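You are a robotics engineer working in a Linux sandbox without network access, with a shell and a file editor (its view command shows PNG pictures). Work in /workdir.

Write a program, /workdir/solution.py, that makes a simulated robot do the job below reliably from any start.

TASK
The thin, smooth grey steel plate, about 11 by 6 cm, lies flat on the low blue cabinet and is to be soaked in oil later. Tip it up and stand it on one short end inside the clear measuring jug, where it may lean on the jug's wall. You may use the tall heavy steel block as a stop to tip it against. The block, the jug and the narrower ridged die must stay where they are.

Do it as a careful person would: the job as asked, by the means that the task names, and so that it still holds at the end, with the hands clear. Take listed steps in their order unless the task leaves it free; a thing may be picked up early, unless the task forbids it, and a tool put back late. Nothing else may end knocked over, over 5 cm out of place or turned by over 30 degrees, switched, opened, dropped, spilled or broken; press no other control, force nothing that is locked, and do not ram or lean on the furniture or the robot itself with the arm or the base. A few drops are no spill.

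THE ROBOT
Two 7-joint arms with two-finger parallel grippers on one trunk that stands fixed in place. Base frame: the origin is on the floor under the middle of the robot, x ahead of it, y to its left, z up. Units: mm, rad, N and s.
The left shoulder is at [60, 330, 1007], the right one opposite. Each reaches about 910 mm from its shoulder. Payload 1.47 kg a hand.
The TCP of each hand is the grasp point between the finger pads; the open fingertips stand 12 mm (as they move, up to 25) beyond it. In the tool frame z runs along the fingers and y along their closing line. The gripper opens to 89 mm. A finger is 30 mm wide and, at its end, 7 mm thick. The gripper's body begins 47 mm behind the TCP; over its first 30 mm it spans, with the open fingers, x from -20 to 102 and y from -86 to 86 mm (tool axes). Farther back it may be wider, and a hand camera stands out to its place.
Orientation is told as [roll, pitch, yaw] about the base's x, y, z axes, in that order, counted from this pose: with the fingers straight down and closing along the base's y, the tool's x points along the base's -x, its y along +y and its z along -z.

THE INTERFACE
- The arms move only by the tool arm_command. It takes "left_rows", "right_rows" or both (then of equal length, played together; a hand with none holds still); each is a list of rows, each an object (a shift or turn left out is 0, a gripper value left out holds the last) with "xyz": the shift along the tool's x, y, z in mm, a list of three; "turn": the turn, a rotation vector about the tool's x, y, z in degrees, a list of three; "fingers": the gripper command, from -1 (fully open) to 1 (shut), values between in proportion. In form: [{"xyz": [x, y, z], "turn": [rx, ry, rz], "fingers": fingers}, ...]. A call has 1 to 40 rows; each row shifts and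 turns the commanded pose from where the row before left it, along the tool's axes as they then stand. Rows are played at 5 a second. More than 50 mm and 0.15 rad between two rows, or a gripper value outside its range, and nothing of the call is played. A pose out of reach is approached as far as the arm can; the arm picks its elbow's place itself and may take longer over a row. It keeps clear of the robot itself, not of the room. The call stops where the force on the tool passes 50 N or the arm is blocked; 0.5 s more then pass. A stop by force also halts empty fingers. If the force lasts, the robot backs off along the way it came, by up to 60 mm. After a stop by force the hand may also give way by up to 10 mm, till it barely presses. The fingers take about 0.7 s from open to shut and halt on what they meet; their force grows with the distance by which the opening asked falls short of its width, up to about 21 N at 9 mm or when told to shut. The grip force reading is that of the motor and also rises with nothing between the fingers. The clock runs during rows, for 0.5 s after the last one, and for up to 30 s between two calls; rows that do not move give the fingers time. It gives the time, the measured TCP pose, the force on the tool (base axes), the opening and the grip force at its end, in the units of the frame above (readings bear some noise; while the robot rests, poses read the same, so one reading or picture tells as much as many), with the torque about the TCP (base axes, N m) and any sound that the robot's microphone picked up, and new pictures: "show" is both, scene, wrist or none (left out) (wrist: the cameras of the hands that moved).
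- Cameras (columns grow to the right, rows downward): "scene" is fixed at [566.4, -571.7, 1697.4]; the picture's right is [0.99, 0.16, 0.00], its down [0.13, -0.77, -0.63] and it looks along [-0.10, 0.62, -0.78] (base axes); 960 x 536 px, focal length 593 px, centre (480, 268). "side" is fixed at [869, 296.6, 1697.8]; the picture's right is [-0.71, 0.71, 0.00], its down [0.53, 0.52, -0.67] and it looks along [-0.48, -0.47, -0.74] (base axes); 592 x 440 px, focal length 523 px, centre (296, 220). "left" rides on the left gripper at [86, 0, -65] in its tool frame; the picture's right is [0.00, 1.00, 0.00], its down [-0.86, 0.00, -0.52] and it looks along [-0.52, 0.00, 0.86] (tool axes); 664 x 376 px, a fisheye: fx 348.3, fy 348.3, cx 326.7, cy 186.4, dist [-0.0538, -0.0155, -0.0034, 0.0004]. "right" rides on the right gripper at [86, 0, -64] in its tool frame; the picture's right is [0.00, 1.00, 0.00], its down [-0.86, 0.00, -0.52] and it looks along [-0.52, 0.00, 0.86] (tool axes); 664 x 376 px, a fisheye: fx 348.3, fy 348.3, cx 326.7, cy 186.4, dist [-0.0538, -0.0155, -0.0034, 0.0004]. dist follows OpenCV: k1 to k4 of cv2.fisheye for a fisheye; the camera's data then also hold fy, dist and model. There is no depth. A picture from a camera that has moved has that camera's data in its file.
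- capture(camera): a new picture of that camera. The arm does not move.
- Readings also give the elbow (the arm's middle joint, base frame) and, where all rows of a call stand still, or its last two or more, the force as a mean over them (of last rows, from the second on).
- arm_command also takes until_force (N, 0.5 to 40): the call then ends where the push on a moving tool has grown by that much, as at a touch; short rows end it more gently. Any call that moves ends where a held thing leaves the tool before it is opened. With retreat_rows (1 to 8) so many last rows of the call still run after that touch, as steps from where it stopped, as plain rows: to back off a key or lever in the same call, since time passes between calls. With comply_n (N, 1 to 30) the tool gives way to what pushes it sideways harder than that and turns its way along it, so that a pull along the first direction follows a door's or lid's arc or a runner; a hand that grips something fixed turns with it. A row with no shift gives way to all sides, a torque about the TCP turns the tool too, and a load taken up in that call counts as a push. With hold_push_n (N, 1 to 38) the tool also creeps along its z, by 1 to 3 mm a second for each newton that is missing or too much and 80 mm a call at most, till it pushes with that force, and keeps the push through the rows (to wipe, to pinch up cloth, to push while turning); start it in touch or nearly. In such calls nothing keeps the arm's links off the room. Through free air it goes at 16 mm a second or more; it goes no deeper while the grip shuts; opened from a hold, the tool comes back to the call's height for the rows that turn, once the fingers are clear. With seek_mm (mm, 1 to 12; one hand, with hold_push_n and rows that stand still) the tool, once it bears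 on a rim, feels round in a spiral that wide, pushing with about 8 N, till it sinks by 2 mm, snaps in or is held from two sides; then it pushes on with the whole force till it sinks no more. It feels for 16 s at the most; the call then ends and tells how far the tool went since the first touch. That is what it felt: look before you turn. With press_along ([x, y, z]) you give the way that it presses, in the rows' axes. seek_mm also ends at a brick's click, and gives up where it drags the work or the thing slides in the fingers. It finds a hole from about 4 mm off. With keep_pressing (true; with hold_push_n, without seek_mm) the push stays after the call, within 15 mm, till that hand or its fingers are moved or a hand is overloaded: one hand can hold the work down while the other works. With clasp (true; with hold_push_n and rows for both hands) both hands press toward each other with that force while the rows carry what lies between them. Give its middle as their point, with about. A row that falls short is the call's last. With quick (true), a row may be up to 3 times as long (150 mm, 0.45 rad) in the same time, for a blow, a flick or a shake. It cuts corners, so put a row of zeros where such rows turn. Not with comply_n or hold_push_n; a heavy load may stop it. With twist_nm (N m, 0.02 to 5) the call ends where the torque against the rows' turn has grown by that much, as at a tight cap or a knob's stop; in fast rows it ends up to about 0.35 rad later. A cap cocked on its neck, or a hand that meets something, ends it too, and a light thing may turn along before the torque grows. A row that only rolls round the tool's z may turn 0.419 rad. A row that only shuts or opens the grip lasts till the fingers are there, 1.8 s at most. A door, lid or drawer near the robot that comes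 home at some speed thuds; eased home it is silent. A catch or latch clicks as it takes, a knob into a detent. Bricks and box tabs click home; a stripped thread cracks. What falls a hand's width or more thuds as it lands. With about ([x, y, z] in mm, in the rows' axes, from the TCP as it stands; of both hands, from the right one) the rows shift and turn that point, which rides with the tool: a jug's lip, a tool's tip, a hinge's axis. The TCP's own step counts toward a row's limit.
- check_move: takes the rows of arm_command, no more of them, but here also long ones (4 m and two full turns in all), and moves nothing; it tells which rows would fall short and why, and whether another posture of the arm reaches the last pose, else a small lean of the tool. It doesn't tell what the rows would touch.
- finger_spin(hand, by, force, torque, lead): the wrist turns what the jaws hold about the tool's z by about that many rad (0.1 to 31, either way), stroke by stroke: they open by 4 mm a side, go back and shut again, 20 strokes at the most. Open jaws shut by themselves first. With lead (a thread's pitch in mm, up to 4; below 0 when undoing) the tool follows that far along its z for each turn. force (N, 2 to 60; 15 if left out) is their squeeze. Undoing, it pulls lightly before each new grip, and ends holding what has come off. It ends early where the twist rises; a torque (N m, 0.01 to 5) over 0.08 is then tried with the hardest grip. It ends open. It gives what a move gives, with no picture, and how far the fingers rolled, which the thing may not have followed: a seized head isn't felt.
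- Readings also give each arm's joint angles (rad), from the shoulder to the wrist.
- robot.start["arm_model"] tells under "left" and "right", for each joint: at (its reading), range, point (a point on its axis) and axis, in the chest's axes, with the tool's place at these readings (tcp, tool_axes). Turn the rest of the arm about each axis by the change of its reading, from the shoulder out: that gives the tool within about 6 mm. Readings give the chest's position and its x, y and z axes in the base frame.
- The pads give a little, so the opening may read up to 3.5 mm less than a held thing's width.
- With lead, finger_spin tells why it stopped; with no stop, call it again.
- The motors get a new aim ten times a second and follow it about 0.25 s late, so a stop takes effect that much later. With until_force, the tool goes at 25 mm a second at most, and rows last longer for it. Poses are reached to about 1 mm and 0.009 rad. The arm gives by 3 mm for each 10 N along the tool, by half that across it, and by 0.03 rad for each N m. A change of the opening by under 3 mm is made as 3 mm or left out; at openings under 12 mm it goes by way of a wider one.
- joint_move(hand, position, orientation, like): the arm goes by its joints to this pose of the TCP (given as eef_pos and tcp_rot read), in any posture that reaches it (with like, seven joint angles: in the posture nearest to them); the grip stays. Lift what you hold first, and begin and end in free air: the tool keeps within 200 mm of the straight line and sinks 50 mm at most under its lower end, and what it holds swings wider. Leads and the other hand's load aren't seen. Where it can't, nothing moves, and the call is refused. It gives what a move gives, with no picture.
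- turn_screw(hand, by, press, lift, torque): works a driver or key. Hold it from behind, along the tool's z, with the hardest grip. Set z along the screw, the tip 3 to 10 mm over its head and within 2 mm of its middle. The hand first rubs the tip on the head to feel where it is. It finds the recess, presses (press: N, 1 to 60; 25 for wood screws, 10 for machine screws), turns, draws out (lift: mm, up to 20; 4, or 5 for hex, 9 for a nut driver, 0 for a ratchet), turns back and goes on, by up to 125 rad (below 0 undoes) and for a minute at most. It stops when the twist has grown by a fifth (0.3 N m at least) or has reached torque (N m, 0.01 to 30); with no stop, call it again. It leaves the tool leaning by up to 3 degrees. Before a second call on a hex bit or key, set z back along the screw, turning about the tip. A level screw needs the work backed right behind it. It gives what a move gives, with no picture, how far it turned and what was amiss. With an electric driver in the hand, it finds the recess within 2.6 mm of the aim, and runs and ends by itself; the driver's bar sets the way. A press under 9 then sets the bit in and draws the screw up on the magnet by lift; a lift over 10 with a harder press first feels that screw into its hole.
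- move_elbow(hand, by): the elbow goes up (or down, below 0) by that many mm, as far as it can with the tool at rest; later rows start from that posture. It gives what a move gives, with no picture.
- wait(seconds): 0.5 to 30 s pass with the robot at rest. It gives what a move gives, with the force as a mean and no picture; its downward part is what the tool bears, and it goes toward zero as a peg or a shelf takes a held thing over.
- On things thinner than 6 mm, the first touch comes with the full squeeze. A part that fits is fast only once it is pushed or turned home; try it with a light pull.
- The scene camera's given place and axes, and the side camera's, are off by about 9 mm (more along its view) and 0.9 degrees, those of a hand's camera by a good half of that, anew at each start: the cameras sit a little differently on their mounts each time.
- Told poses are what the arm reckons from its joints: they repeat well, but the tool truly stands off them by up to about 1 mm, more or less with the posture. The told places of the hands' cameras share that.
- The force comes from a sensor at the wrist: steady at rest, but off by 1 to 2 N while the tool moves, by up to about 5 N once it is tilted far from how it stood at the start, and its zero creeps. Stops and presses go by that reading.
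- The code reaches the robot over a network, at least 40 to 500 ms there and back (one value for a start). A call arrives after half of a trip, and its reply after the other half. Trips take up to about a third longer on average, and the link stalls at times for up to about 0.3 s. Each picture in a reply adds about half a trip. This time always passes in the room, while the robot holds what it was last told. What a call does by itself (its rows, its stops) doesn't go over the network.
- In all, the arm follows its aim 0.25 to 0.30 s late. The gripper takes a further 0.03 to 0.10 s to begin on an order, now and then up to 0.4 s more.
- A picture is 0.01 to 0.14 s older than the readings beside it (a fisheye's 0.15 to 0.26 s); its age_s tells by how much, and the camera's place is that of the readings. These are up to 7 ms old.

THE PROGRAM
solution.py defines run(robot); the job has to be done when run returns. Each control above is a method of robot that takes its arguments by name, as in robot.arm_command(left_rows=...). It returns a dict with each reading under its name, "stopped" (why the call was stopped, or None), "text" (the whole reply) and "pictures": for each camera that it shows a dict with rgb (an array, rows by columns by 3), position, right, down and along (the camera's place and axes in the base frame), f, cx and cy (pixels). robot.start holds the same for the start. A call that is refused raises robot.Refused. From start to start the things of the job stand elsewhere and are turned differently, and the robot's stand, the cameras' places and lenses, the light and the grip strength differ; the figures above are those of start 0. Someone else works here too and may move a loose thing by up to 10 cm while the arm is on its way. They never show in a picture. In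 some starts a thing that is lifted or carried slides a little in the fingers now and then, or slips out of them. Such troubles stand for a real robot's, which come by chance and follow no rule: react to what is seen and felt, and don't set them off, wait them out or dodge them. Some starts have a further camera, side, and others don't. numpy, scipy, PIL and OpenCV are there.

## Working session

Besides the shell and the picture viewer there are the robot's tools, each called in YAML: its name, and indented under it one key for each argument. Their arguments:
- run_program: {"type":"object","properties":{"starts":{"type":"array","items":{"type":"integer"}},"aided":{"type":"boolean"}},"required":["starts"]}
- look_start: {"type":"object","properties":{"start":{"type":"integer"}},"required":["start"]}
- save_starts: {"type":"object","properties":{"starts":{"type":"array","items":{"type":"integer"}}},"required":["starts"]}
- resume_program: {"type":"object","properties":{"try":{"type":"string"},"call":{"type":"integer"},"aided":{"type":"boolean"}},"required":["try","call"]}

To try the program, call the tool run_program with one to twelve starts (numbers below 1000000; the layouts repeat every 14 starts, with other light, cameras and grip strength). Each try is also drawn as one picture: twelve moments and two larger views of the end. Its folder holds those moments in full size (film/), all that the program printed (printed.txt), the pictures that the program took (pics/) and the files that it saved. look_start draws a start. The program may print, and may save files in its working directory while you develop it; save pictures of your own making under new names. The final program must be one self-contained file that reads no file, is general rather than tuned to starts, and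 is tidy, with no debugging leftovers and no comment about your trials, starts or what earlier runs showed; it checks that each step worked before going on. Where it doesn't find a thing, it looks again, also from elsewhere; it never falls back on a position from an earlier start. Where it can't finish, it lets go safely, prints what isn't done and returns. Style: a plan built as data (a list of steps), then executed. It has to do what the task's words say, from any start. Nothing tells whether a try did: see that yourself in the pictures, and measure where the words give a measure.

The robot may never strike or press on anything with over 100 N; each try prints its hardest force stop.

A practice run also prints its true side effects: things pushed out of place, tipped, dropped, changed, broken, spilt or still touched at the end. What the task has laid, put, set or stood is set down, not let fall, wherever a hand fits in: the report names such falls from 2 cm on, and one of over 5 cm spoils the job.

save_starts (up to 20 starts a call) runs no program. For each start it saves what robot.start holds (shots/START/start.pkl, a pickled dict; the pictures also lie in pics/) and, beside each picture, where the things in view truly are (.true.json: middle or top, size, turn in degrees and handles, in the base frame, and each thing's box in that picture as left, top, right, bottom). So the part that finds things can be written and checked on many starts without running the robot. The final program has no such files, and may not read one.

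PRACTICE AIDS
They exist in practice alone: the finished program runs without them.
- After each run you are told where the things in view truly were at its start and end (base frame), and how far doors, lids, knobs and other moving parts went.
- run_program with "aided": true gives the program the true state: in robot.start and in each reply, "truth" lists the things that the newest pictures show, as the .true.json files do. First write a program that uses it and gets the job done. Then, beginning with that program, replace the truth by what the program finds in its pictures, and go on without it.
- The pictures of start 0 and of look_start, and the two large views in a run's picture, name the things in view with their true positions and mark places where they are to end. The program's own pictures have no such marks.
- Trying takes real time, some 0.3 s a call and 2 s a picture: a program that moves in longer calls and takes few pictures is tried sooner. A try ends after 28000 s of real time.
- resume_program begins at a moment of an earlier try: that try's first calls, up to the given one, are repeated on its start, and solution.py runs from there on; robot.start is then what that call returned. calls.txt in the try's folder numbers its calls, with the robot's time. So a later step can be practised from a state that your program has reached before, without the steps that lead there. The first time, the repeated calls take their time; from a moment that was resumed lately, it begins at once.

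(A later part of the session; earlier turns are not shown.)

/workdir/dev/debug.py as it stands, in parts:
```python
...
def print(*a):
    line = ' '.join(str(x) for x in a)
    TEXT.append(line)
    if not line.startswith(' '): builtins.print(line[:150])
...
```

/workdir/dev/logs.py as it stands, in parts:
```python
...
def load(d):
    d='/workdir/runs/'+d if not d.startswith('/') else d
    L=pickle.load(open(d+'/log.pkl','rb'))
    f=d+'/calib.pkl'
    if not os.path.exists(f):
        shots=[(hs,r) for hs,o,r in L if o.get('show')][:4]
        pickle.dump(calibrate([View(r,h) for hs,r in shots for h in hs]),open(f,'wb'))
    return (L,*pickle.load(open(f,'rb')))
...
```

run_program:
  starts: [9,12,6,1,2,3,4,5]
  aided: true

```text
start 9: the program ran to its end; ended at 97 s after 40 calls; force stops 0; side effects: none; picture: runs/009_start9/film.png
truly, at the start (base frame, mm): steel plate middle [701.0, -152.0, 847.0], turned 180.0 degrees; oil jug middle [849.0, 246.0, 912.0], turned 101.0 degrees; rolling die middle [526.0, -85.0, 851.0], turned -3.0 degrees
truly, at the end (base frame, mm): steel plate middle [850.0, 232.0, 899.0], turned 136.0 degrees; oil jug middle [849.0, 246.0, 912.0], turned 101.0 degrees; steel block middle [520.0, 220.0, 900.0], turned 0.0 degrees
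truly, parts that move: roller cabinet dies drawer slides from 0 (shut) to 360 (open) mm: 0 at the start, 0 to 0 on the way, 0 at the end
The plate stands in the jug.

start 12: the program ran to its end; ended at 114 s after 63 calls; force stops 0; side effects: none; picture: runs/009_start12/film.png
truly, at the start (base frame, mm): steel plate middle [740.0, -140.0, 847.0], turned -64.0 degrees; oil jug middle [655.0, 244.0, 912.0], turned 96.0 degrees
truly, at the end (base frame, mm): steel plate middle [652.0, 227.0, 899.0], turned 17.0 degrees; oil jug middle [655.0, 244.0, 912.0], turned 96.0 degrees; steel block middle [520.0, 220.0, 900.0], turned 0.0 degrees
truly, parts that move: roller cabinet dies drawer slides from 0 (shut) to 360 (open) mm: 0 at the start, 0 to 0 on the way, 0 at the end; roller cabinet keys drawer slides from 0 (shut) to 360 (open) mm: 0 at the start, 0 to 0 on the way, 0 at the end
Planning anew: the plate is 3 mm from where it was taken to be.
The plate stands in the jug.

start 6: the program ran to its end; ended at 151 s after 65 calls; force stops 0; side effects: none; picture: runs/009_start6/film.png
truly, at the start (base frame, mm): steel plate middle [769.0, -151.0, 847.0], turned 125.0 degrees; oil jug middle [683.0, 75.0, 912.0], turned -113.0 degrees; steel block middle [520.0, 170.0, 900.0], turned 0.0 degrees; rolling die middle [478.0, -135.0, 851.0], turned -3.0 degrees
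truly, at the end (base frame, mm): steel plate middle [690.0, 86.0, 899.0], turned -77.0 degrees; oil jug middle [683.0, 74.0, 912.0], turned -112.0 degrees; steel block middle [520.0, 170.0, 900.0], turned 0.0 degrees; rolling die middle [478.0, -135.0, 851.0], turned -3.0 degrees
truly, parts that move: roller cabinet dies drawer slides from 0 (shut) to 360 (open) mm: 0 at the start, 0 to 0 on the way, 0 at the end
The plate stands in the jug.

start 1: the program ran to its end; ended at 97 s after 41 calls; force stops 0; side effects: none; picture: runs/009_start1/film.png
truly, at the start (base frame, mm): steel plate middle [725.0, -157.0, 847.0], turned -64.0 degrees; oil jug middle [711.0, 256.0, 912.0], turned 168.0 degrees; steel block middle [520.0, 170.0, 900.0], turned 0.0 degrees; rolling die middle [509.0, -135.0, 851.0], turned -3.0 degrees
truly, at the end (base frame, mm): steel plate middle [723.0, 252.0, 899.0], turned 4.0 degrees; oil jug middle [710.0, 256.0, 912.0], turned 168.0 degrees; steel block middle [520.0, 170.0, 900.0], turned 0.0 degrees; rolling die middle [509.0, -135.0, 851.0], turned -3.0 degrees
The plate stands in the jug.

start 2: the program ran to its end; ended at 121 s after 42 calls; force stops 0; side effects: none; picture: runs/009_start2/film.png
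truly, at the start (base frame, mm): steel plate middle [751.0, -94.0, 847.0], turned -112.0 degrees; oil jug middle [820.0, 300.0, 912.0], turned -7.0 degrees; steel block middle [520.0, 220.0, 900.0], turned 0.0 degrees
truly, at the end (base frame, mm): steel plate middle [804.0, 302.0, 899.0], turned 17.0 degrees; oil jug middle [820.0, 300.0, 912.0], turned -7.0 degrees; steel block middle [520.0, 220.0, 900.0], turned 0.0 degrees
truly, parts that move: roller cabinet dies drawer slides from 0 (shut) to 360 (open) mm: 0 at the start, 0 to 0 on the way, 0 at the end; roller cabinet keys drawer slides from 0 (shut) to 360 (open) mm: 0 at the start, 0 to 0 on the way, 0 at the end
The plate stands in the jug.

start 3: the program ran to its end; ended at 120 s after 53 calls; force stops 0; side effects: none; picture: runs/009_start3/film.png
truly, at the start (base frame, mm): steel plate middle [785.0, -155.0, 847.0], turned -20.0 degrees; oil jug middle [563.0, 43.0, 912.0], turned 169.0 degrees
truly, at the end (base frame, mm): steel plate middle [576.0, 39.0, 899.0], turned 15.0 degrees; oil jug middle [563.0, 43.0, 912.0], turned 169.0 degrees; steel block middle [520.0, 220.0, 900.0], turned 0.0 degrees; rolling die middle [550.0, -173.0, 851.0], turned -3.0 degrees
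truly, parts that move: roller cabinet dies drawer slides from 0 (shut) to 360 (open) mm: 0 at the start, 0 to 0 on the way, 0 at the end; roller cabinet keys drawer slides from 0 (shut) to 360 (open) mm: 0 at the start, 0 to 0 on the way, 0 at the end
The plate stands in the jug.

start 4: the program ran to its end; ended at 95 s after 41 calls; force stops 0; side effects: none; picture: runs/009_start4/film.png
truly, at the start (base frame, mm): steel plate middle [739.0, -94.0, 847.0], turned 176.0 degrees; oil jug middle [765.0, 171.0, 912.0], turned -152.0 degrees; rolling die middle [600.0, -146.0, 851.0], turned -3.0 degrees
truly, at the end (base frame, mm): steel plate middle [778.0, 178.0, 899.0], turned -143.0 degrees; oil jug middle [765.0, 172.0, 912.0], turned -152.0 degrees; steel block middle [570.0, 220.0, 900.0], turned 0.0 degrees
The plate stands in the jug.

start 5: the program ran to its end; ended at 112 s after 52 calls; force stops 0; side effects: none; picture: runs/009_start5/film.png
truly, at the start (base frame, mm): steel plate middle [709.0, -130.0, 847.0], turned 170.0 degrees; oil jug middle [487.0, 0.0, 912.0], turned 179.0 degrees; steel block middle [520.0, 170.0, 900.0], turned 0.0 degrees
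truly, at the end (base frame, mm): steel plate middle [502.0, 0.0, 899.0], turned 170.0 degrees; oil jug middle [487.0, 0.0, 912.0], turned 179.0 degrees; steel block middle [520.0, 170.0, 900.0], turned 0.0 degrees; rolling die middle [550.0, -175.0, 851.0], turned -3.0 degrees
The plate stands in the jug.
```

run_program:
  starts: [7,8,10,11,13,24,25,26,27,28,29,30]
  aided: true

```text
start 7: the program ran to its end; ended at 154 s after 69 calls; force stops 0; side effects: none; picture: runs/010_start7/film.png
truly, at the start (base frame, mm): steel plate middle [786.0, -143.0, 847.0], turned 46.0 degrees; oil jug middle [746.0, 51.0, 912.0], turned -150.0 degrees; steel block middle [520.0, 220.0, 900.0], turned 0.0 degrees
truly, at the end (base frame, mm): steel plate middle [758.0, 58.0, 899.0], turned -166.0 degrees; oil jug middle [746.0, 51.0, 912.0], turned -150.0 degrees; steel block middle [520.0, 220.0, 900.0], turned 0.0 degrees; rolling die middle [550.0, -162.0, 851.0], turned -3.0 degrees
truly, parts that move: roller cabinet dies drawer slides from 0 (shut) to 360 (open) mm: 0 at the start, 0 to 0 on the way, 0 at the end; roller cabinet keys drawer slides from 0 (shut) to 360 (open) mm: 0 at the start, 0 to 0 on the way, 0 at the end
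Looking again: the plate is no longer in sight.
Planning anew: the plate is 6 mm from where it was taken to be.
The plate stands in the jug.

start 8: the program ran to its end; ended at 95 s after 41 calls; force stops 0; side effects: none; picture: runs/010_start8/film.png
truly, at the start (base frame, mm): steel plate middle [763.0, -149.0, 847.0], turned 72.0 degrees; oil jug middle [679.0, 44.0, 912.0], turned -127.0 degrees; steel block middle [520.0, 220.0, 900.0], turned 0.0 degrees
truly, at the end (base frame, mm): steel plate middle [687.0, 56.0, 899.0], turned 22.0 degrees; oil jug middle [679.0, 44.0, 912.0], turned -127.0 degrees; steel block middle [520.0, 220.0, 900.0], turned 0.0 degrees; rolling die middle [550.0, -135.0, 851.0], turned -3.0 degrees
truly, parts that move: roller cabinet dies drawer slides from 0 (shut) to 360 (open) mm: 0 at the start, 0 to 0 on the way, 0 at the end; roller cabinet keys drawer slides from 0 (shut) to 360 (open) mm: 0 at the start, 0 to 0 on the way, 0 at the end
The plate stands in the jug.

start 10: the program ran to its end; ended at 99 s after 40 calls; force stops 0; side effects: none; picture: runs/010_start10/film.png
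truly, at the start (base frame, mm): steel plate middle [704.0, -100.0, 847.0], turned 81.0 degrees; oil jug middle [681.0, 156.0, 912.0], turned 8.0 degrees; rolling die middle [550.0, -127.0, 851.0], turned -3.0 degrees
truly, at the end (base frame, mm): steel plate middle [668.0, 155.0, 899.0], turned -160.0 degrees; oil jug middle [681.0, 156.0, 912.0], turned 8.0 degrees; steel block middle [520.0, 270.0, 900.0], turned 0.0 degrees
truly, parts that move: roller cabinet dies drawer slides from 0 (shut) to 360 (open) mm: 0 at the start, 0 to 0 on the way, 0 at the end; roller cabinet keys drawer slides from 0 (shut) to 360 (open) mm: 0 at the start, 0 to 0 on the way, 0 at the end
The plate stands in the jug.

start 11: the program ran to its end; ended at 123 s after 54 calls; force stops 0; side effects: none; picture: runs/010_start11/film.png
truly, at the start (base frame, mm): steel plate middle [680.0, -107.0, 847.0], turned -57.0 degrees; oil jug middle [815.0, 223.0, 912.0], turned 78.0 degrees; steel block middle [520.0, 170.0, 900.0], turned 0.0 degrees; rolling die middle [550.0, -172.0, 851.0], turned -3.0 degrees
truly, at the end (base frame, mm): steel plate middle [811.0, 209.0, 899.0], turned -74.0 degrees; oil jug middle [815.0, 223.0, 912.0], turned 78.0 degrees; steel block middle [520.0, 170.0, 900.0], turned 0.0 degrees; rolling die middle [550.0, -172.0, 851.0], turned -3.0 degrees
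The plate stands in the jug.

start 13: the program ran to its end; ended at 94 s after 40 calls; force stops 0; side effects: none; picture: runs/010_start13/film.png
truly, at the start (base frame, mm): steel plate middle [759.0, -106.0, 847.0], turned 58.0 degrees; oil jug middle [738.0, 132.0, 912.0], turned 35.0 degrees; steel block middle [520.0, 220.0, 900.0], turned 0.0 degrees; rolling die middle [550.0, -169.0, 851.0], turned -3.0 degrees
truly, at the end (base frame, mm): steel plate middle [727.0, 124.0, 899.0], turned -151.0 degrees; oil jug middle [738.0, 133.0, 912.0], turned 35.0 degrees; steel block middle [520.0, 220.0, 900.0], turned 0.0 degrees; rolling die middle [550.0, -169.0, 851.0], turned -3.0 degrees
truly, parts that move: roller cabinet dies drawer slides from 0 (shut) to 360 (open) mm: 0 at the start, 0 to 0 on the way, 0 at the end; roller cabinet keys drawer slides from 0 (shut) to 360 (open) mm: 0 at the start, 0 to 0 on the way, 0 at the end
The plate stands in the jug.

start 24: the program ran to its end; ended at 95 s after 43 calls; force stops 0; side effects: none; picture: runs/010_start24/film.png
truly, at the start (base frame, mm): steel plate middle [704.0, -100.0, 847.0], turned 81.0 degrees; oil jug middle [681.0, 156.0, 912.0], turned 8.0 degrees; steel block middle [520.0, 270.0, 900.0], turned 0.0 degrees
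truly, at the end (base frame, mm): steel plate middle [667.0, 154.0, 899.0], turned 179.0 degrees; oil jug middle [681.0, 156.0, 912.0], turned 8.0 degrees; steel block middle [520.0, 270.0, 900.0], turned 0.0 degrees
truly, parts that move: roller cabinet dies drawer slides from 0 (shut) to 360 (open) mm: 0 at the start, 0 to 0 on the way, 0 at the end; roller cabinet keys drawer slides from 0 (shut) to 360 (open) mm: 0 at the start, 0 to 0 on the way, 0 at the end
Planning anew: the plate is 4 mm from where it was taken to be.
The plate stands in the jug.

start 25: the program ran to its end; ended at 228 s after 106 calls; force stops 0; side effects: none; picture: runs/010_start25/film.png
truly, at the start (base frame, mm): steel plate middle [680.0, -107.0, 847.0], turned -57.0 degrees; oil jug middle [815.0, 223.0, 912.0], turned 78.0 degrees; steel block middle [520.0, 170.0, 900.0], turned 0.0 degrees; rolling die middle [550.0, -172.0, 851.0], turned -3.0 degrees
truly, at the end (base frame, mm): steel plate middle [811.0, 210.0, 899.0], turned -82.0 degrees; oil jug middle [815.0, 223.0, 912.0], turned 78.0 degrees; steel block middle [520.0, 170.0, 900.0], turned 0.0 degrees; rolling die middle [550.0, -172.0, 851.0], turned -3.0 degrees
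Looking again: the left hand did not arrive: it fell short.
Looking again: the left hand did not arrive: it fell short.
Looking again: the left hand did not arrive: it fell short.
Looking again: the left hand did not arrive: it fell short.
Looking again: the left hand did not arrive: stopped in row 2 (left hand): the force on the tool changed by as much as was asked; the commanded pose n
The plate stands in the jug.

start 26: the program ran to its end; ended at 128 s after 56 calls; force stops 0; side effects: none; picture: runs/010_start26/film.png
truly, at the start (base frame, mm): steel plate middle [740.0, -140.0, 847.0], turned -64.0 degrees; oil jug middle [655.0, 244.0, 912.0], turned 96.0 degrees; rolling die middle [490.0, -85.0, 851.0], turned -3.0 degrees; steel block middle [520.0, 220.0, 900.0], turned 0.0 degrees
truly, at the end (base frame, mm): steel plate middle [656.0, 228.0, 899.0], turned -78.0 degrees; oil jug middle [655.0, 243.0, 912.0], turned 95.0 degrees; steel block middle [520.0, 220.0, 900.0], turned 0.0 degrees
Planning anew: the plate is 4 mm from where it was taken to be.
The plate stands in the jug.

start 27: the program ran to its end; ended at 92 s after 40 calls; force stops 0; side effects: none; picture: runs/010_start27/film.png
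truly, at the start (base frame, mm): steel plate middle [759.0, -106.0, 847.0], turned 58.0 degrees; oil jug middle [738.0, 132.0, 912.0], turned 35.0 degrees
truly, at the end (base frame, mm): steel plate middle [729.0, 124.0, 899.0], turned -172.0 degrees; oil jug middle [738.0, 133.0, 912.0], turned 35.0 degrees; steel block middle [520.0, 220.0, 900.0], turned 0.0 degrees; rolling die middle [550.0, -169.0, 851.0], turned -3.0 degrees
truly, parts that move: roller cabinet dies drawer slides from 0 (shut) to 360 (open) mm: 0 at the start, 0 to 0 on the way, 0 at the end
The plate stands in the jug.

start 28: the program ran to its end; ended at 125 s after 53 calls; force stops 0; side effects: none; picture: runs/010_start28/film.png
truly, at the start (base frame, mm): steel plate middle [738.0, -204.0, 847.0], turned -34.0 degrees; oil jug middle [524.0, 32.0, 912.0], turned 167.0 degrees; steel block middle [520.0, 170.0, 900.0], turned 0.0 degrees
truly, at the end (base frame, mm): steel plate middle [539.0, 29.0, 899.0], turned -12.0 degrees; oil jug middle [524.0, 32.0, 912.0], turned 167.0 degrees; steel block middle [520.0, 170.0, 900.0], turned 0.0 degrees
truly, parts that move: roller cabinet dies drawer slides from 0 (shut) to 360 (open) mm: 0 at the start, 0 to 0 on the way, 0 at the end; roller cabinet keys drawer slides from 0 (shut) to 360 (open) mm: 0 at the start, 0 to 0 on the way, 0 at the end
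The plate stands in the jug.

start 29: the program ran to its end; ended at 101 s after 40 calls; force stops 0; side effects: none; picture: runs/010_start29/film.png
truly, at the start (base frame, mm): steel plate middle [725.0, -157.0, 847.0], turned -64.0 degrees; oil jug middle [711.0, 256.0, 912.0], turned 168.0 degrees; steel block middle [520.0, 170.0, 900.0], turned 0.0 degrees
truly, at the end (base frame, mm): steel plate middle [722.0, 252.0, 899.0], turned 7.0 degrees; oil jug middle [711.0, 255.0, 912.0], turned 168.0 degrees; steel block middle [520.0, 170.0, 900.0], turned 0.0 degrees; rolling die middle [509.0, -135.0, 851.0], turned -3.0 degrees
truly, parts that move: roller cabinet dies drawer slides from 0 (shut) to 360 (open) mm: 0 at the start, 0 to 0 on the way, 0 at the end
The plate stands in the jug.

start 30: the program ran to its end; ended at 105 s after 41 calls; force stops 0; side effects: none; picture: runs/010_start30/film.png
truly, at the start (base frame, mm): steel plate middle [751.0, -94.0, 847.0], turned -112.0 degrees; oil jug middle [820.0, 300.0, 912.0], turned -7.0 degrees; steel block middle [520.0, 220.0, 900.0], turned 0.0 degrees; rolling die middle [609.0, -85.0, 851.0], turned -3.0 degrees
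truly, at the end (base frame, mm): steel plate middle [803.0, 302.0, 899.0], turned -170.0 degrees; oil jug middle [819.0, 300.0, 912.0], turned -7.0 degrees; steel block middle [520.0, 220.0, 900.0], turned 0.0 degrees
truly, parts that move: roller cabinet dies drawer slides from 0 (shut) to 360 (open) mm: 0 at the start, 0 to 0 on the way, 0 at the end
The plate stands in the jug.
```

```bash
cd /workdir && sed -i 's/^exec(open(.\/workdir\/solution.py.).read())$/exec(open("\/workdir\/solution.py").read())\nimport builtins; print=builtins.print/' dev/t7.py && python3 dev/t7.py | cut -c1-200 | grep -v "^[0-9]* | tip"; tail -42 runs/009_start6/debug.txt | cut -c1-190
```

```text
0 | fetch-r(0.1s) [737, -203, 867, -34, 20, 0] [743, -155, 867, 14, 20, 0] | tip-r(0.1s) [739, -157, 867, 14, 50, 0] [735, -172, 901, 59, 40, 180] | insert-r(0.0s) [742, -153, 945, -31, 15, 0] [535, 2
3 | fetch-r(0.1s) [783, -154, 867, -20, 20, 0] [723, -86, 867, 20, 20, 0] | tip-r(0.1s) [719, -87, 867, 20, 50, 0] [716, -123, 901, 64, 40, 180] | insert-r(0.0s) [722, -103, 945, -26, 15, 0] [574, 38,
5 | fetch-r(0.2s) [707, -130, 867, -10, 20, 0] [724, -116, 867, 48, 20, 0] | tip-r(0.1s) [721, -120, 867, 48, 50, 0] [716, -133, 901, 63, 40, 180] | insert-r(0.0s) [722, -113, 945, -27, 15, 0] [498, -
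6 | rake-r(0.2s) [807, -124, 871, 35, 25, 0] [773, -148, 871, 35, 25, 0] | fetch-r(0.1s) [739, -170, 867, -55, 20, 0] [723, -135, 867, 16, 20, 0] | tip-r(0.1s) [719, -137, 867, 16, 50, 0] [513, 9, 901
11 | fetch-r(0.1s) [679, -106, 867, -57, 20, 0] [703, -76, 867, 22, 20, 0] | tip-r(0.1s) [699, -77, 867, 22, 50, 0] [650, -28, 901, 43, 40, 180] | insert-l(0.0s) [662, -11, 948, -47, 20, 0] [807, 210,
12 | fetch-l(0.1s) [738, -136, 868, -64, 40, 0] [661, -25, 868, 0, 40, 0] | tip-r(0.1s) [659, -25, 867, 0, 50, 0] [651, -19, 901, 43, 40, 180] | insert-l(0.0s) [663, -2, 945, -47, 15, 0] [653, 231, 94
   > 113.4 l 12 [510.4, 37.9, 1012.2] F [0.0, 0.2, 0.0] op 50.8 q [0.7, 0.0, -0.1, 2.0, 0.0, 0.9, -0.1]   
 step look left []
   > 114.6 l 2 [510.4, 38.2, 1012.3] F [0.0, 0.0, 0.0] op 50.8 q [0.7, 0.0, -0.1, 2.0, 0.0, 0.9, -0.1]  ([527.0, 25.0, 895.0], 148.0, 90) 
    again (100, 40, 22) [-0.5  0.7  0. ] -0.2 0.96
    again (60, 14, 110) [-0.3  0.4  0. ] -0.4 0.88
 step move left [[512, 37, 1003, -38, 15, 0]]
   > 116.3 l 3 [512.2, 36.5, 1003.3] F [0.0, -0.1, 0.1] op 50.8 q [0.7, 0.0, -0.1, 2.0, 0.0, 0.9, -0.1]   
 step creep left [[524, 27, 945, -38, 15, 0]]
   > 119.5 l 7 [524.4, 27.0, 945.0] F [-0.1, 0.0, -0.1] op 50.8 q [0.7, 0.1, -0.1, 2.0, 0.1, 0.7, -0.1]   
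 step look left []
   > 120.7 l 2 [524.4, 27.1, 945.2] F [0.0, 0.0, -0.1] op 50.8 q [0.7, 0.1, -0.1, 2.0, 0.1, 0.7, -0.1]  ([527.0, 25.0, 895.0], 148.0, 90) 
    again (100, 40, 22) [-0.6  0.1  0. ] -0.1 0.96
    again (60, 14, 110) [0.3 0.  0. ] -1.8 0.75
 step grip left []
   > 122.4 l 1 [524.5, 27.2, 945.2] F [0.0, 0.3, 0.0] op 14.1 q [0.7, 0.1, -0.1, 2.0, 0.1, 0.7, -0.1]   
 step lift left [[524, 27, 983, -38, 15, 0]]
   > 124.4 l 6 [524.2, 27.4, 982.5] F [0.1, 0.2, -7.4] op 14.1 q [0.7, 0.1, -0.1, 2.0, 0.0, 0.8, -0.1]   
 step move left [[686, 89, 1118, -21, 15, 0]]
   > 129.1 l 16 [685.8, 88.2, 1119.0] F [0.1, 0.0, -7.2] op 14.1 q [0.5, 0.6, -0.3, 0.9, 0.2, 1.4, -0.1]   
 step look left []
   > 130.3 l 2 [685.8, 88.2, 1119.0] F [0.0, 0.2, -7.2] op 14.1 q [0.5, 0.6, -0.3, 0.9, 0.2, 1.4, -0.1]  ([689.0, 86.0, 1069.0], 157.0, 90) 
    again (120, 120, 145) [0.2 0.1 0. ] 0.5 0.95
    again (100, 40, 22) [0.9 0.9 0. ] 0.0 0.95
 step creep left [[686, 89, 1050, -21, 15, 0]]
   > 134.2 l 8 [686.1, 88.7, 1049.2] F [0.1, 0.1, -7.3] op 14.1 q [0.5, 0.5, -0.3, 1.2, 0.1, 1.2, -0.1]   
 step move left [[686, 89, 983, -21, 15, 0]]
   > 136.2 l 6 [686.4, 89.4, 982.5] F [-0.1, -0.1, -7.3] op 14.1 q [0.5, 0.5, -0.2, 1.4, 0.1, 1.0, -0.1]   
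 step set_down left [[686, 89, 949, -21, 15, 0]]
   > 139.2 l 11 [686.9, 89.0, 950.3] F [0.5, 0.0, -4.8] op 14.1 q [0.5, 0.5, -0.2, 1.5, 0.2, 0.9, -0.1] stopped in row 11 (left hand): the force on the tool changed by as muc  
   > 140.6 l 3 [687.1, 88.7, 950.4] F [0.1, 0.3, -3.4] op 14.1 q [0.5, 0.5, -0.2, 1.5, 0.2, 0.9, -0.1] stopped in row 3 (left hand): the force on the tool changed by as much  
 step let_go left []
   > 141.7 l 1 [686.9, 88.5, 952.1] F [0.4, 0.1, 2.2] op 27.9 q [0.5, 0.5, -0.2, 1.5, 0.1, 0.9, -0.1]   
 step move left [[686, 89, 1118, -21, 15, 0]]
   > 144.7 l 7 [686.4, 89.4, 1115.1] F [0.0, 0.1, -0.1] op 27.5 q [0.5, 0.6, -0.2, 0.9, 0.1, 1.4, -0.1]   
 step follow left []
   > 145.9 l 2 [686.3, 89.2, 1115.5] F [0.0, 0.0, 0.0] op 27.5 q [0.5, 0.6, -0.2, 0.9, 0.1, 1.4, -0.1]  ([690.0, 86.0, 899.0], -77.0, 90) 
    again (60, 14, 110) [-0.3 -1.2  0. ] 0.6 0.81
 step rest left [[430, 340, 1230, -10, 20, 0]]
   > 149.1 l 11 [428.1, 339.4, 1229.2] F [0.1, -0.1, 0.0] op 27.5 q [0.4, -0.6, -0.3, 1.9, -0.2, 1.5, -0.0]   
 step rest right [[430, -340, 1230, 10, 20, 0]]
   > 150.5 r 3 [430.1, -339.9, 1230.3] F [0.2, -0.1, -0.1] op 88.9 q [0.6, -0.6, -0.4, 1.9, -0.2, 1.5, 0.0]   
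The plate stands in the jug.
```

```bash
cd /workdir && grep -B7 -A1 "^Looking" runs/010_start25/debug.txt | grep -v "^    " | cut -c1-190 | sed -n '1,9p;28,48p'; echo ======; grep -B16 "^Looking" runs/010_start7/debug.txt | cut -c1-190; cat > dev/letgo.py <<'E'
import sys,glob,pickle,numpy as np
for d in sorted(sum([glob.glob('/workdir/runs/'+p+'*') for p in sys.argv[1:]],[])):
    L=pickle.load(open(d+'/log.pkl','rb'))
    idx=[i for i,(hs,o,r) in enumerate(L) if o.get('until_force')==3.5]
    if not idx: continue
    i=idx[-1]; h=L[i][0][0]; g=lambda k,n:np.array(L[k][2][h+'_'+n])
    lean=np.degrees(np.hypot(*g(i,'tcp_rot')[:2]))
    print(d[14:],h[0],'lean %.0f'%lean,'z',g(i,'eef_pos')[2],g(i+1,'eef_pos')[2],'F set',(g(i,'wrist_force')-g(i+3,'wrist_force')).round(1),'F open',(g(i+1,'wrist_force')-g(i+3,'wrist_force')).round(1),'M',(g(i+1,'moment')-g(i+3,'moment')).round(2),'op',g(i+1,'opening'),g(i+3,'opening'))
E
python3 dev/letgo.py 009 010
```

```text
 step grip left []
   > 89.6 l 1 [662.2, -12.1, 949.2] F [-0.3, -0.1, 0.1] op 14.0 q [2.9, -0.8, -2.1, 1.4, -0.7, 0.9, 0.0]   
 step lift left [[663, -12, 987, -48, 20, 0]]
   > 91.4 l 6 [662.8, -12.6, 986.9] F [-0.3, 0.1, -7.1] op 14.0 q [3.0, -0.8, -2.1, 1.3, -0.6, 1.0, 0.0]   
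 step move left [[798, 210, 1125, -9, 29, 0]]
   > 93.9 l 19 [662.2, -12.1, 1114.6] F [0.1, -0.2, -7.2] op 14.0 q [3.1, -1.0, -1.6, 0.9, -1.1, 1.6, 0.0]   
Looking again: the left hand did not arrive: it fell short.
 step move left [[662, -12, 978, -48, 20, 0]]
   > 95.0 l 12 [661.5, -11.7, 1117.5] F [-0.2, 0.2, -6.8] op 14.0 q [3.1, -1.0, -1.6, 0.9, -1.1, 1.6, 0.0]   
======
   > 46.8 r 5 [529.4, -40.2, 914.3] F [-0.2, 0.5, -4.6] op 59.9 q [2.4, -0.3, -1.9, 2.4, 0.0, -0.0, 2.7] stopped in row 2 (right hand): the force on the tool changed by as muc  
 step let_go right []
   > 48.9 r 1 [529.7, -39.8, 912.9] F [0.3, 0.2, -0.2] op 88.8 q [2.4, -0.3, -1.9, 2.4, 0.0, -0.0, 2.7]   
 step move right [[487, -87, 979, 47, 40, 180]]
   > 50.5 r 5 [487.1, -86.5, 979.8] F [0.3, 0.2, -0.1] op 88.8 q [1.3, -0.4, -0.8, 2.6, -0.0, 0.2, 2.8]   
  check every row is in reach
 step rest right [[430, -340, 1230, 10, 20, 0]]
   > 55.9 r 23 [430.3, -339.9, 1229.9] F [0.1, 0.2, -0.1] op 88.8 q [1.4, -0.9, -0.6, 1.8, -0.7, 1.7, 0.4]   
 step move left [[527, -11, 1013, -43, 15, 0]]
   > 59.2 l 13 [527.0, -10.9, 1012.8] F [-0.9, -2.2, -0.3] op 50.8 q [1.2, 0.2, -0.6, 1.8, 0.2, 0.9, -0.2]   
 step look left []
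   > 60.2 l 2 [527.0, -10.9, 1012.7] F [-0.7, -2.0, 0.1] op 50.8 q [1.2, 0.2, -0.6, 1.8, 0.2, 0.9, -0.2]  ([584.0, 19.0, 847.0], -133.0, 0) 
    find (120, 120, 145) [634.   80.6 840.6] 311.3 0.4
    again (100, 40, 22) [1.2 1.2 0. ] 1.7 0.93
    again (60, 14, 110) [ 3.9 -2.   0. ] -7.0 0.23
    find (60, 14, 110) [462.9 -61.9 840.6] 3.4 0.64
Looking again: the plate is no longer in sight.
009_start1 l lean 15 z 952.4 953.7 F set [ 0.6 -0.1 -3.9] F open [0.5 0.3 1.6] M [-0.1   0.05  0.03] op 26.8 26.8
009_start12 l lean 15 z 958.9 959.1 F set [ 0.3 -0.2 -4.9] F open [-0.2 -0.2  0. ] M [ 0.02 -0.01  0.  ] op 27.5 27.5
009_start2 l lean 15 z 950.9 952.0 F set [ 0.9  0.  -2.7] F open [0.2 0.2 1.8] M [-0.12  0.04  0.03] op 27.6 27.6
009_start3 r lean 15 z 951.0 951.5 F set [ 0.5  0.4 -4.6] F open [0.5 0.3 0.7] M [-0.04  0.04 -0.01] op 27.6 27.6
009_start4 l lean 15 z 950.8 951.3 F set [-0.8  0.4 -4.3] F open [-0.1 -0.2  2.5] M [0.02 0.   0.  ] op 27.5 27.5
009_start5 r lean 15 z 958.9 957.9 F set [ 0.2  0.2 -4.5] F open [-0.1 -0.1  0.2] M [ 0.01 -0.01  0.01] op 26.9 26.9
009_start6 l lean 15 z 950.4 952.1 F set [ 0.1  0.3 -3.4] F open [0.4 0.1 2.2] M [-0.13  0.07  0.01] op 27.9 27.5
009_start9 l lean 25 z 956.7 957.8 F set [ 0.2  0.3 -4.5] F open [0.7 0.7 2.7] M [-0.19  0.08 -0.05] op 27.8 27.8
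010_start10 l lean 15 z 954.4 954.8 F set [-0.4  0.  -4.9] F open [ 0.   0.2 -0.2] M [-0.02 -0.01  0.  ] op 27.6 27.6
010_start11 l lean 20 z 954.2 953.7 F set [ 0.5  0.1 -3.4] F open [0.3 0.2 0.4] M [0.   0.03 0.  ] op 27.6 27.6
010_start13 l lean 15 z 950.6 951.3 F set [ 0.6 -0.3 -4.3] F open [ 0.3 -0.2  0.9] M [ 0.06  0.   -0.02] op 27.6 27.6
010_start24 l lean 15 z 964.1 964.4 F set [ 0.1 -0.5 -3.8] F open [-0.1 -0.1  0.1] M [0.03 0.01 0.01] op 27.6 27.6
010_start25 l lean 20 z 958.1 957.1 F set [ 1.  -0.1 -3.7] F open [ 0.   0.  -0.1] M [-0.01 -0.02  0.  ] op 27.6 27.6
010_start26 l lean 15 z 951.8 952.4 F set [ 1.4  0.5 -4.8] F open [0.9 0.  1. ] M [-0.05  0.11  0.02] op 27.6 27.6
010_start27 l lean 15 z 950.2 951.2 F set [-0.9  0.  -4.2] F open [-0.1 -0.2  3.6] M [ 0.18 -0.01  0.  ] op 28.1 27.7
010_start28 r lean 15 z 951.0 952.1 F set [ 0.8  0.4 -4. ] F open [0.7 0.4 1.7] M [-0.09  0.02  0.04] op 27.6 27.6
010_start29 l lean 15 z 950.6 951.5 F set [ 0.3 -0.2 -4.1] F open [0.1 0.  0.6] M [ 0.   -0.01  0.01] op 26.9 26.9
010_start30 l lean 15 z 948.1 948.5 F set [ 0.4 -0.2 -3.9] F open [0.4 0.  0.5] M [ 0.01  0.04 -0.02] op 27.7 27.7
010_start7 l lean 15 z 954.7 955.0 F set [ 0.4  1.3 -3.4] F open [0.4 1.2 0.3] M [-0.15  0.07 -0.12] op 27.5 27.5
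010_start8 l lean 15 z 950.6 951.8 F set [ 1.2 -0.2 -4.1] F open [0.9 0.1 1.3] M [-0.07  0.1   0.04] op 27.7 27.7
```

```bash
cd /workdir && cat > dev/trace.py <<'E'
import pickle,sys,numpy as np
for a in sys.argv[1:]:
    d,t0,t1=a.split(':'); L=pickle.load(open('/workdir/runs/%s/log.pkl'%d,'rb'))
    for hs,o,r in L:
        if float(t0)<=r['time']<=float(t1):
            h=hs[0]; t={x['name']:x for x in r.get('truth') or []}.get('steel plate')
            print(r['time'],h[0],r[h+'_eef_pos'],r[h+'_wrist_force'],r[h+'_moment'],r[h+'_opening'],'q',np.round(r[h+'_joint angles'],1).tolist(),'S' if r.get('stopped') else '',t and (t['centre'],t['yaw'],t['tilt'],t['foot_top_z']))
E
python3 dev/trace.py 010_start7:33:51; python3 dev/trace.py 010_start25:70:150 | cut -c1-230
```

```text
34.8 r [780.7, -148.1, 867.2] [1.7, -1.7, 0.3] [-0.17, 0.12, 0.03] 59.9 q [2.4, -1.3, -1.9, 1.5, -1.2, 0.4, -0.2]  ([786.0, -143.0, 847.0], 46.0, 0, [840.0, 854.0])
36.6 r [779.3, -148.0, 905.0] [0.3, 0.4, -7.1] [-0.08, 0.07, -0.01] 59.9 q [2.4, -1.3, -1.9, 1.5, -1.1, 0.4, -0.2]  ([784.0, -143.0, 885.0], 46.0, 0, [877.0, 892.0])
43.2 r [530.1, -39.8, 941.2] [0.3, 0.1, -7.2] [-0.15, 0.17, 0.01] 59.9 q [2.2, -0.2, -1.7, 2.4, 0.0, 0.1, 2.7]  ([549.0, -19.0, 926.0], -135.0, 85, [870.0, 981.0])
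45.7 r [530.3, -39.9, 914.0] [1.0, -0.2, -4.3] [-0.17, -0.03, 0.0] 59.9 q [2.4, -0.3, -1.9, 2.4, 0.0, -0.0, 2.7] S ([548.0, -21.0, 895.0], -133.0, 79, [840.0, 951.0])
46.8 r [529.4, -40.2, 914.3] [-0.2, 0.5, -4.6] [-0.13, 0.1, 0.02] 59.9 q [2.4, -0.3, -1.9, 2.4, 0.0, -0.0, 2.7] S ([547.0, -21.0, 895.0], -133.0, 78, [840.0, 951.0])
48.9 r [529.7, -39.8, 912.9] [0.3, 0.2, -0.2] [-0.01, 0.02, 0.0] 88.8 q [2.4, -0.3, -1.9, 2.4, 0.0, -0.0, 2.7]  ([584.0, 19.0, 847.0], -133.0, 0, [840.0, 854.0])
50.5 r [487.1, -86.5, 979.8] [0.3, 0.2, -0.1] [-0.02, 0.03, 0.01] 88.8 q [1.3, -0.4, -0.8, 2.6, -0.0, 0.2, 2.8]  ([584.0, 19.0, 847.0], -133.0, 0, [840.0, 854.0])
70.0 r [651.3, -29.3, 901.3] [0.7, 0.4, -5.3] [0.03, 0.12, -0.09] 60.0 q [0.4, 0.4, 0.1, 1.9, 0.8, 0.2, 2.1] S ([667.0, -15.0, 895.0], -137.0, 90, [840.0, 950.0])
71.0 r [651.5, -29.4, 901.8] [0.6, 0.3, -0.5] [0.05, 0.05, -0.05] 88.8 q [0.4, 0.4, 0.1, 1.9, 0.8, 0.2, 2.1]  ([667.0, -15.0, 895.0], -138.0, 90, [840.0, 950.0])
72.7 r [603.2, -72.3, 978.8] [0.3, 0.2, -0.7] [0.07, 0.0, -0.07] 88.8 q [0.4, 0.1, 0.0, 2.1, 0.7, 0.3, 2.2]  ([667.0, -15.0, 895.0], -138.0, 90, [840.0, 950.0])
78.3 r [428.3, -340.2, 1229.4] [0.1, 0.2, -0.3] [-0.02, 0.01, -0.04] 88.8 q [0.6, -0.6, -0.4, 1.9, -0.2, 1.5, 0.0]  ([667.0, -15.0, 895.0], -138.0, 90, [840.0, 950.0])
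81.6 l [646.7, 5.3, 1016.0] [0.1, -0.1, 0.4] [0.03, 0.01, 0.01] 50.8 q [2.9, -0.7, -2.0, 1.4, -0.6, 1.1, -0.0]  ([667.0, -15.0, 895.0], -138.0, 90, [840.0, 950.0])
82.6 l [647.0, 5.4, 1015.6] [-0.1, -0.1, 0.3] [0.03, -0.01, 0.02] 50.8 q [2.9, -0.7, -2.0, 1.4, -0.6, 1.1, -0.0]  ([667.0, -15.0, 895.0], -138.0, 90, [840.0, 950.0])
84.1 l [648.7, 2.7, 1005.3] [-0.1, 0.0, 0.0] [0.01, -0.01, 0.01] 50.8 q [2.9, -0.7, -2.1, 1.4, -0.6, 1.0, -0.0]  ([667.0, -15.0, 895.0], -138.0, 90, [840.0, 950.0])
87.1 l [662.4, -12.1, 949.3] [-0.1, -0.1, 0.1] [0.01, -0.02, 0.01] 50.8 q [2.9, -0.8, -2.1, 1.4, -0.7, 0.9, 0.0]  ([667.0, -15.0, 895.0], -138.0, 90, [840.0, 950.0])
88.2 l [662.3, -12.1, 949.1] [-0.2, -0.1, 0.0] [0.01, -0.03, 0.01] 50.8 q [2.9, -0.8, -2.1, 1.4, -0.7, 0.9, 0.0]  ([667.0, -15.0, 895.0], -138.0, 90, [840.0, 950.0])
89.6 l [662.2, -12.1, 949.2] [-0.3, -0.1, 0.1] [0.01, -0.04, 0.0] 14.0 q [2.9, -0.8, -2.1, 1.4, -0.7, 0.9, 0.0]  ([667.0, -15.0, 895.0], -138.0, 90, [840.0, 950.0])
91.4 l [662.8, -12.6, 986.9] [-0.3, 0.1, -7.1] [0.01, -0.02, 0.01] 14.0 q [3.0, -0.8, -2.1, 1.3, -0.6, 1.0, 0.0]  ([667.0, -15.0, 933.0], 174.0, 90, [877.0, 988.0])
93.9 l [662.2, -12.1, 1114.6] [0.1, -0.2, -7.2] [0.07, 0.03, 0.01] 14.0 q [3.1, -1.0, -1.6, 0.9, -1.1, 1.6, 0.0]  ([666.0, -15.0, 1061.0], -170.0, 89, [1005.0, 1116.0])
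95.0 l [661.5, -11.7, 1117.5] [-0.2, 0.2, -6.8] [0.02, 0.01, 0.0] 14.0 q [3.1, -1.0, -1.6, 0.9, -1.1, 1.6, 0.0]  ([666.0, -15.0, 1063.0], -140.0, 90, [1008.0, 1119.0])
95.8 l [661.2, -11.9, 1117.9] [-0.1, 0.1, -7.1] [0.01, 0.01, 0.0] 14.0 q [3.1, -1.0, -1.6, 0.9, -1.1, 1.6, 0.0]  ([666.0, -15.0, 1064.0], -146.0, 90, [1009.0, 1119.0])
96.8 l [661.4, -12.0, 1119.1] [0.1, 0.1, -6.9] [0.01, 0.01, 0.0] 14.0 q [3.1, -1.0, -1.6, 0.9, -1.1, 1.6, 0.0]  ([666.0, -15.0, 1065.0], -156.0, 90, [1010.0, 1120.0])
100.4 l [661.8, -11.0, 974.7] [0.0, 0.0, -7.4] [0.01, 0.01, 0.0] 14.0 q [2.8, -1.1, -1.7, 1.3, -1.2, 1.3, 0.2]  ([666.0, -14.0, 920.0], -180.0, 90, [865.0, 976.0])
102.9 l [662.6, -12.0, 949.5] [0.2, -0.1, -5.2] [0.08, 0.0, 0.0] 14.0 q [2.8, -1.1, -1.7, 1.4, -1.2, 1.2, 0.2] S ([667.0, -15.0, 895.0], -134.0, 90, [840.0, 950.0])
104.0 l [662.7, -12.1, 949.5] [0.0, 0.2, -4.4] [0.05, 0.02, -0.01] 14.0 q [2.8, -1.1, -1.7, 1.4, -1.2, 1.2, 0.2] S ([667.0, -15.0, 895.0], -138.0, 90, [840.0, 950.0])
105.2 l [662.7, -12.1, 949.5] [-0.1, 0.0, 0.1] [0.0, 0.0, 0.01] 44.8 q [2.8, -1.1, -1.7, 1.4, -1.2, 1.2, 0.2]  ([667.0, -16.0, 895.0], -138.0, 90, [840.0, 950.0])
108.9 l [428.2, 338.6, 1230.1] [0.0, -0.2, 0.0] [0.02, 0.0, 0.01] 44.8 q [1.5, -1.0, -0.6, 1.8, -0.8, 1.8, 0.5]  ([667.0, -16.0, 895.0], -138.0, 90, [840.0, 950.0])
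112.1 l [600.5, 270.1, 1219.7] [0.0, 0.0, 0.2] [0.02, 0.01, 0.01] 88.8 q [2.2, -1.4, -0.9, 1.3, -0.9, 1.6, -0.6]  ([667.0, -16.0, 895.0], -138.0, 90, [840.0, 950.0])
113.1 l [600.3, 270.1, 1219.8] [0.0, 0.1, 0.1] [0.0, 0.0, 0.01] 88.8 q [2.2, -1.4, -0.9, 1.3, -0.9, 1.6, -0.6]  ([667.0, -16.0, 895.0], -138.0, 90, [840.0, 950.0])
116.3 l [700.0, 199.6, 1190.5] [-0.3, -0.2, 0.0] [0.02, -0.03, 0.02] 88.8 q [2.4, -0.9, -1.4, 1.3, -1.2, 1.4, 0.6]  ([667.0, -16.0, 895.0], -138.0, 90, [840.0, 950.0])
117.4 l [700.0, 199.6, 1190.2] [-0.2, -0.1, 0.0] [0.01, -0.03, 0.01] 88.8 q [2.4, -0.9, -1.4, 1.3, -1.2, 1.4, 0.6]  ([667.0, -16.0, 895.0], -138.0, 90, [840.0, 950.0])
119.5 l [539.8, 149.7, 1220.0] [-0.2, 0.0, 0.0] [-0.01, -0.03, 0.01] 88.8 q [2.3, -0.8, -1.1, 1.4, -0.9, 1.8, 0.6]  ([667.0, -16.0, 895.0], -138.0, 90, [840.0, 950.0])
120.6 l [539.9, 149.7, 1220.0] [-0.2, 0.1, 0.1] [-0.02, -0.02, 0.0] 88.8 q [2.3, -0.8, -1.1, 1.4, -0.9, 1.8, 0.6]  ([667.0, -16.0, 895.0], -138.0, 90, [840.0, 950.0])
125.2 l [429.0, 339.9, 1229.9] [0.0, 0.1, 0.0] [-0.02, 0.0, 0.0] 88.8 q [1.7, -1.1, -0.6, 1.8, -0.9, 2.0, 0.6]  ([667.0, -16.0, 895.0], -138.0, 90, [840.0, 950.0])
127.4 l [428.6, 340.2, 1229.5] [-0.1, 0.0, 0.1] [0.0, -0.01, 0.0] 88.8 q [0.5, -0.6, -0.3, 1.9, -0.2, 1.5, -0.0]  ([667.0, -16.0, 895.0], -138.0, 90, [840.0, 950.0])
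129.7 r [431.0, -340.2, 1230.9] [0.2, 0.0, -0.1] [0.01, 0.04, -0.03] 88.8 q [2.2, 0.6, -2.6, 1.8, 0.5, 1.6, -0.6]  ([667.0, -16.0, 895.0], -138.0, 90, [840.0, 950.0])
133.1 r [430.9, -340.4, 1231.0] [0.2, 0.4, -0.3] [-0.04, 0.03, -0.06] 88.8 q [0.5, -0.6, -0.3, 1.9, -0.2, 1.5, -0.0]  ([667.0, -16.0, 895.0], -138.0, 90, [840.0, 950.0])
136.5 l [647.4, 4.4, 1014.6] [-0.1, -0.1, 0.1] [0.01, -0.01, 0.01] 50.8 q [0.6, 0.4, -0.2, 1.4, 0.3, 1.0, -0.5]  ([667.0, -16.0, 895.0], -138.0, 90, [840.0, 950.0])
137.5 l [647.5, 4.7, 1014.9] [-0.1, -0.1, 0.1] [0.01, -0.02, 0.01] 50.8 q [0.6, 0.4, -0.2, 1.4, 0.3, 1.0, -0.5]  ([667.0, -16.0, 895.0], -138.0, 90, [840.0, 950.0])
139.0 l [649.1, 2.1, 1005.8] [-0.1, 0.1, 0.2] [-0.01, 0.0, 0.0] 50.8 q [0.6, 0.4, -0.2, 1.4, 0.3, 0.9, -0.5]  ([667.0, -16.0, 895.0], -138.0, 90, [840.0, 950.0])
142.0 l [664.0, -12.7, 948.6] [0.1, -0.1, 0.3] [0.02, 0.02, 0.0] 50.8 q [0.7, 0.6, -0.2, 1.4, 0.3, 0.8, -0.5]  ([667.0, -16.0, 895.0], -138.0, 90, [840.0, 950.0])
143.0 l [664.0, -12.7, 949.0] [-0.1, 0.0, 0.3] [0.01, -0.01, 0.01] 50.8 q [0.7, 0.6, -0.2, 1.4, 0.3, 0.8, -0.5]  ([667.0, -16.0, 895.0], -138.0, 90, [840.0, 950.0])
144.4 l [663.7, -13.0, 949.0] [-0.6, -0.5, 0.3] [-0.05, 0.05, -0.04] 14.0 q [0.6, 0.6, -0.2, 1.4, 0.3, 0.8, -0.5]  ([667.0, -15.0, 895.0], -138.0, 89, [840.0, 950.0])
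146.3 l [664.0, -11.9, 987.2] [-0.2, 0.0, -7.0] [0.03, -0.01, 0.01] 14.0 q [0.6, 0.5, -0.2, 1.4, 0.3, 0.9, -0.5]  ([668.0, -14.0, 933.0], -162.0, 89, [878.0, 988.0])
```

```bash
cd /workdir && python3 dev/trace.py 010_start25:146:165 | cut -c1-230; grep -B9 "^Looking again: the left hand did not arrive: stopped" runs/010_start25/debug.txt | cut -c1-150; python3 - <<'E'
import pickle
L=pickle.load(open('/workdir/runs/010_start25/log.pkl','rb'))
for hs,o,r in L:
    if r.get('stopped') and o.get('until_force')==5: print(r['time'],r['stopped'])
    if 93<r['time']<94: print(r['text'][:600])
E
```

```text
146.3 l [664.0, -11.9, 987.2] [-0.2, 0.0, -7.0] [0.03, -0.01, 0.01] 14.0 q [0.6, 0.5, -0.2, 1.4, 0.3, 0.9, -0.5]  ([668.0, -14.0, 933.0], -162.0, 89, [878.0, 988.0])
150.7 l [798.9, 209.9, 1125.1] [0.6, -0.1, -6.9] [0.02, 0.11, 0.0] 14.0 q [0.3, 0.7, -0.4, 0.8, 0.3, 1.2, -0.1]  ([812.0, 209.0, 1067.0], -11.0, 90, [1008.0, 1126.0])
151.8 l [798.5, 209.8, 1125.1] [-0.1, 0.1, -7.0] [0.01, 0.08, -0.01] 14.0 q [0.3, 0.7, -0.4, 0.8, 0.3, 1.2, -0.1]  ([812.0, 209.0, 1067.0], -11.0, 90, [1008.0, 1126.0])
153.1 l [798.5, 210.0, 1118.9] [-0.1, -0.1, -7.8] [0.03, 0.04, 0.01] 14.0 q [0.3, 0.7, -0.4, 0.8, 0.3, 1.2, -0.1] S ([810.0, 210.0, 1053.0], -10.0, 90, [995.0, 1112.0])
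158.1 l [664.6, -12.7, 977.8] [-0.1, 0.1, -6.8] [0.0, 0.0, 0.0] 14.0 q [0.6, 0.5, -0.2, 1.4, 0.3, 0.9, -0.5]  ([666.0, -12.0, 898.0], 136.0, 90, [843.0, 954.0])
159.4 l [664.6, -12.7, 975.0] [0.0, -0.1, -4.9] [0.03, -0.05, 0.02] 14.0 q [0.6, 0.5, -0.2, 1.4, 0.3, 0.9, -0.5] S ([666.0, -12.0, 896.0], 133.0, 90, [840.0, 951.0])
160.6 l [664.4, -12.5, 974.8] [0.0, 0.1, -4.1] [0.01, -0.03, 0.01] 14.0 q [0.6, 0.5, -0.2, 1.4, 0.3, 0.9, -0.5] S ([666.0, -12.0, 896.0], 130.0, 90, [840.0, 951.0])
161.8 l [664.4, -12.5, 975.0] [0.0, -0.2, 0.0] [0.03, -0.01, 0.01] 44.8 q [0.6, 0.5, -0.2, 1.4, 0.3, 0.9, -0.5]  ([665.0, -11.0, 895.0], 132.0, 90, [840.0, 950.0])
   > 146.3 l 6 [664.0, -11.9, 987.2] F [-0.2, 0.0, -7.0] op 14.0 q [0.6, 0.5, -0.2, 1.4, 0.3, 0.9, -0.5]   
 step move left [[799, 211, 1125, -9, 29, 0]]
   > 150.7 l 19 [798.9, 209.9, 1125.1] F [0.6, -0.1, -6.9] op 14.0 q [0.3, 0.7, -0.4, 0.8, 0.3, 1.2, -0.1]   
 step look left []
   > 151.8 l 2 [798.5, 209.8, 1125.1] F [-0.1, 0.1, -7.0] op 14.0 q [0.3, 0.7, -0.4, 0.8, 0.3, 1.2, -0.1]  ([812.0, 209.0, 1067.0], -11.0, 90) 
    again (120, 120, 145) [-0.5 -1.1  0. ] -0.2 0.93
    again (100, 40, 22) [-0.2  0.4  0. ] 0.4 0.76
 step creep left [[804, 210, 1056, -9, 23, 0]]
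   > 153.1 l 8 [798.5, 210.0, 1118.9] F [-0.1, -0.1, -7.8] op 14.0 q [0.3, 0.7, -0.4, 0.8, 0.3, 1.2, -0.1] stopped in row 2 (left hand): the force on 
Looking again: the left hand did not arrive: stopped in row 2 (left hand): the force on the tool changed by as much as was asked; the commanded pose n
time: 93.9
left_eef_pos: [662.2, -12.1, 1114.6]
left_tcp_rot: [0.002, 0.349, 2.307]
left_wrist_force: [0.1, -0.2, -7.2]
left_moment: [0.07, 0.03, 0.01]
left_opening: 14.0
left_grip_force: 25.4
left_joint angles: [3.06, -0.97, -1.616, 0.873, -1.073, 1.562, 0.03]
left_elbow: [307.1, 297.0, 1171.0]
left hand out of reach, approached as far as the arm can: row 8 (row 8: joint 1 at its end (1 is at the shoulder); short by 8.0 mm and 0.0 rad)
right_eef_pos: [428.6, -339.4, 1229.2]
right_tcp_rot: [-0.001, 0.353, -2.971]
right_wrist_force: [0.1, 0.1, -0.1]
right_moment: [0.01, 0.03, -0.03]
right_openi
153.1 stopped in row 2 (left hand): the force on the tool changed by as much as was asked; the commanded pose now lies on the row's line, as far along as the tool got
```

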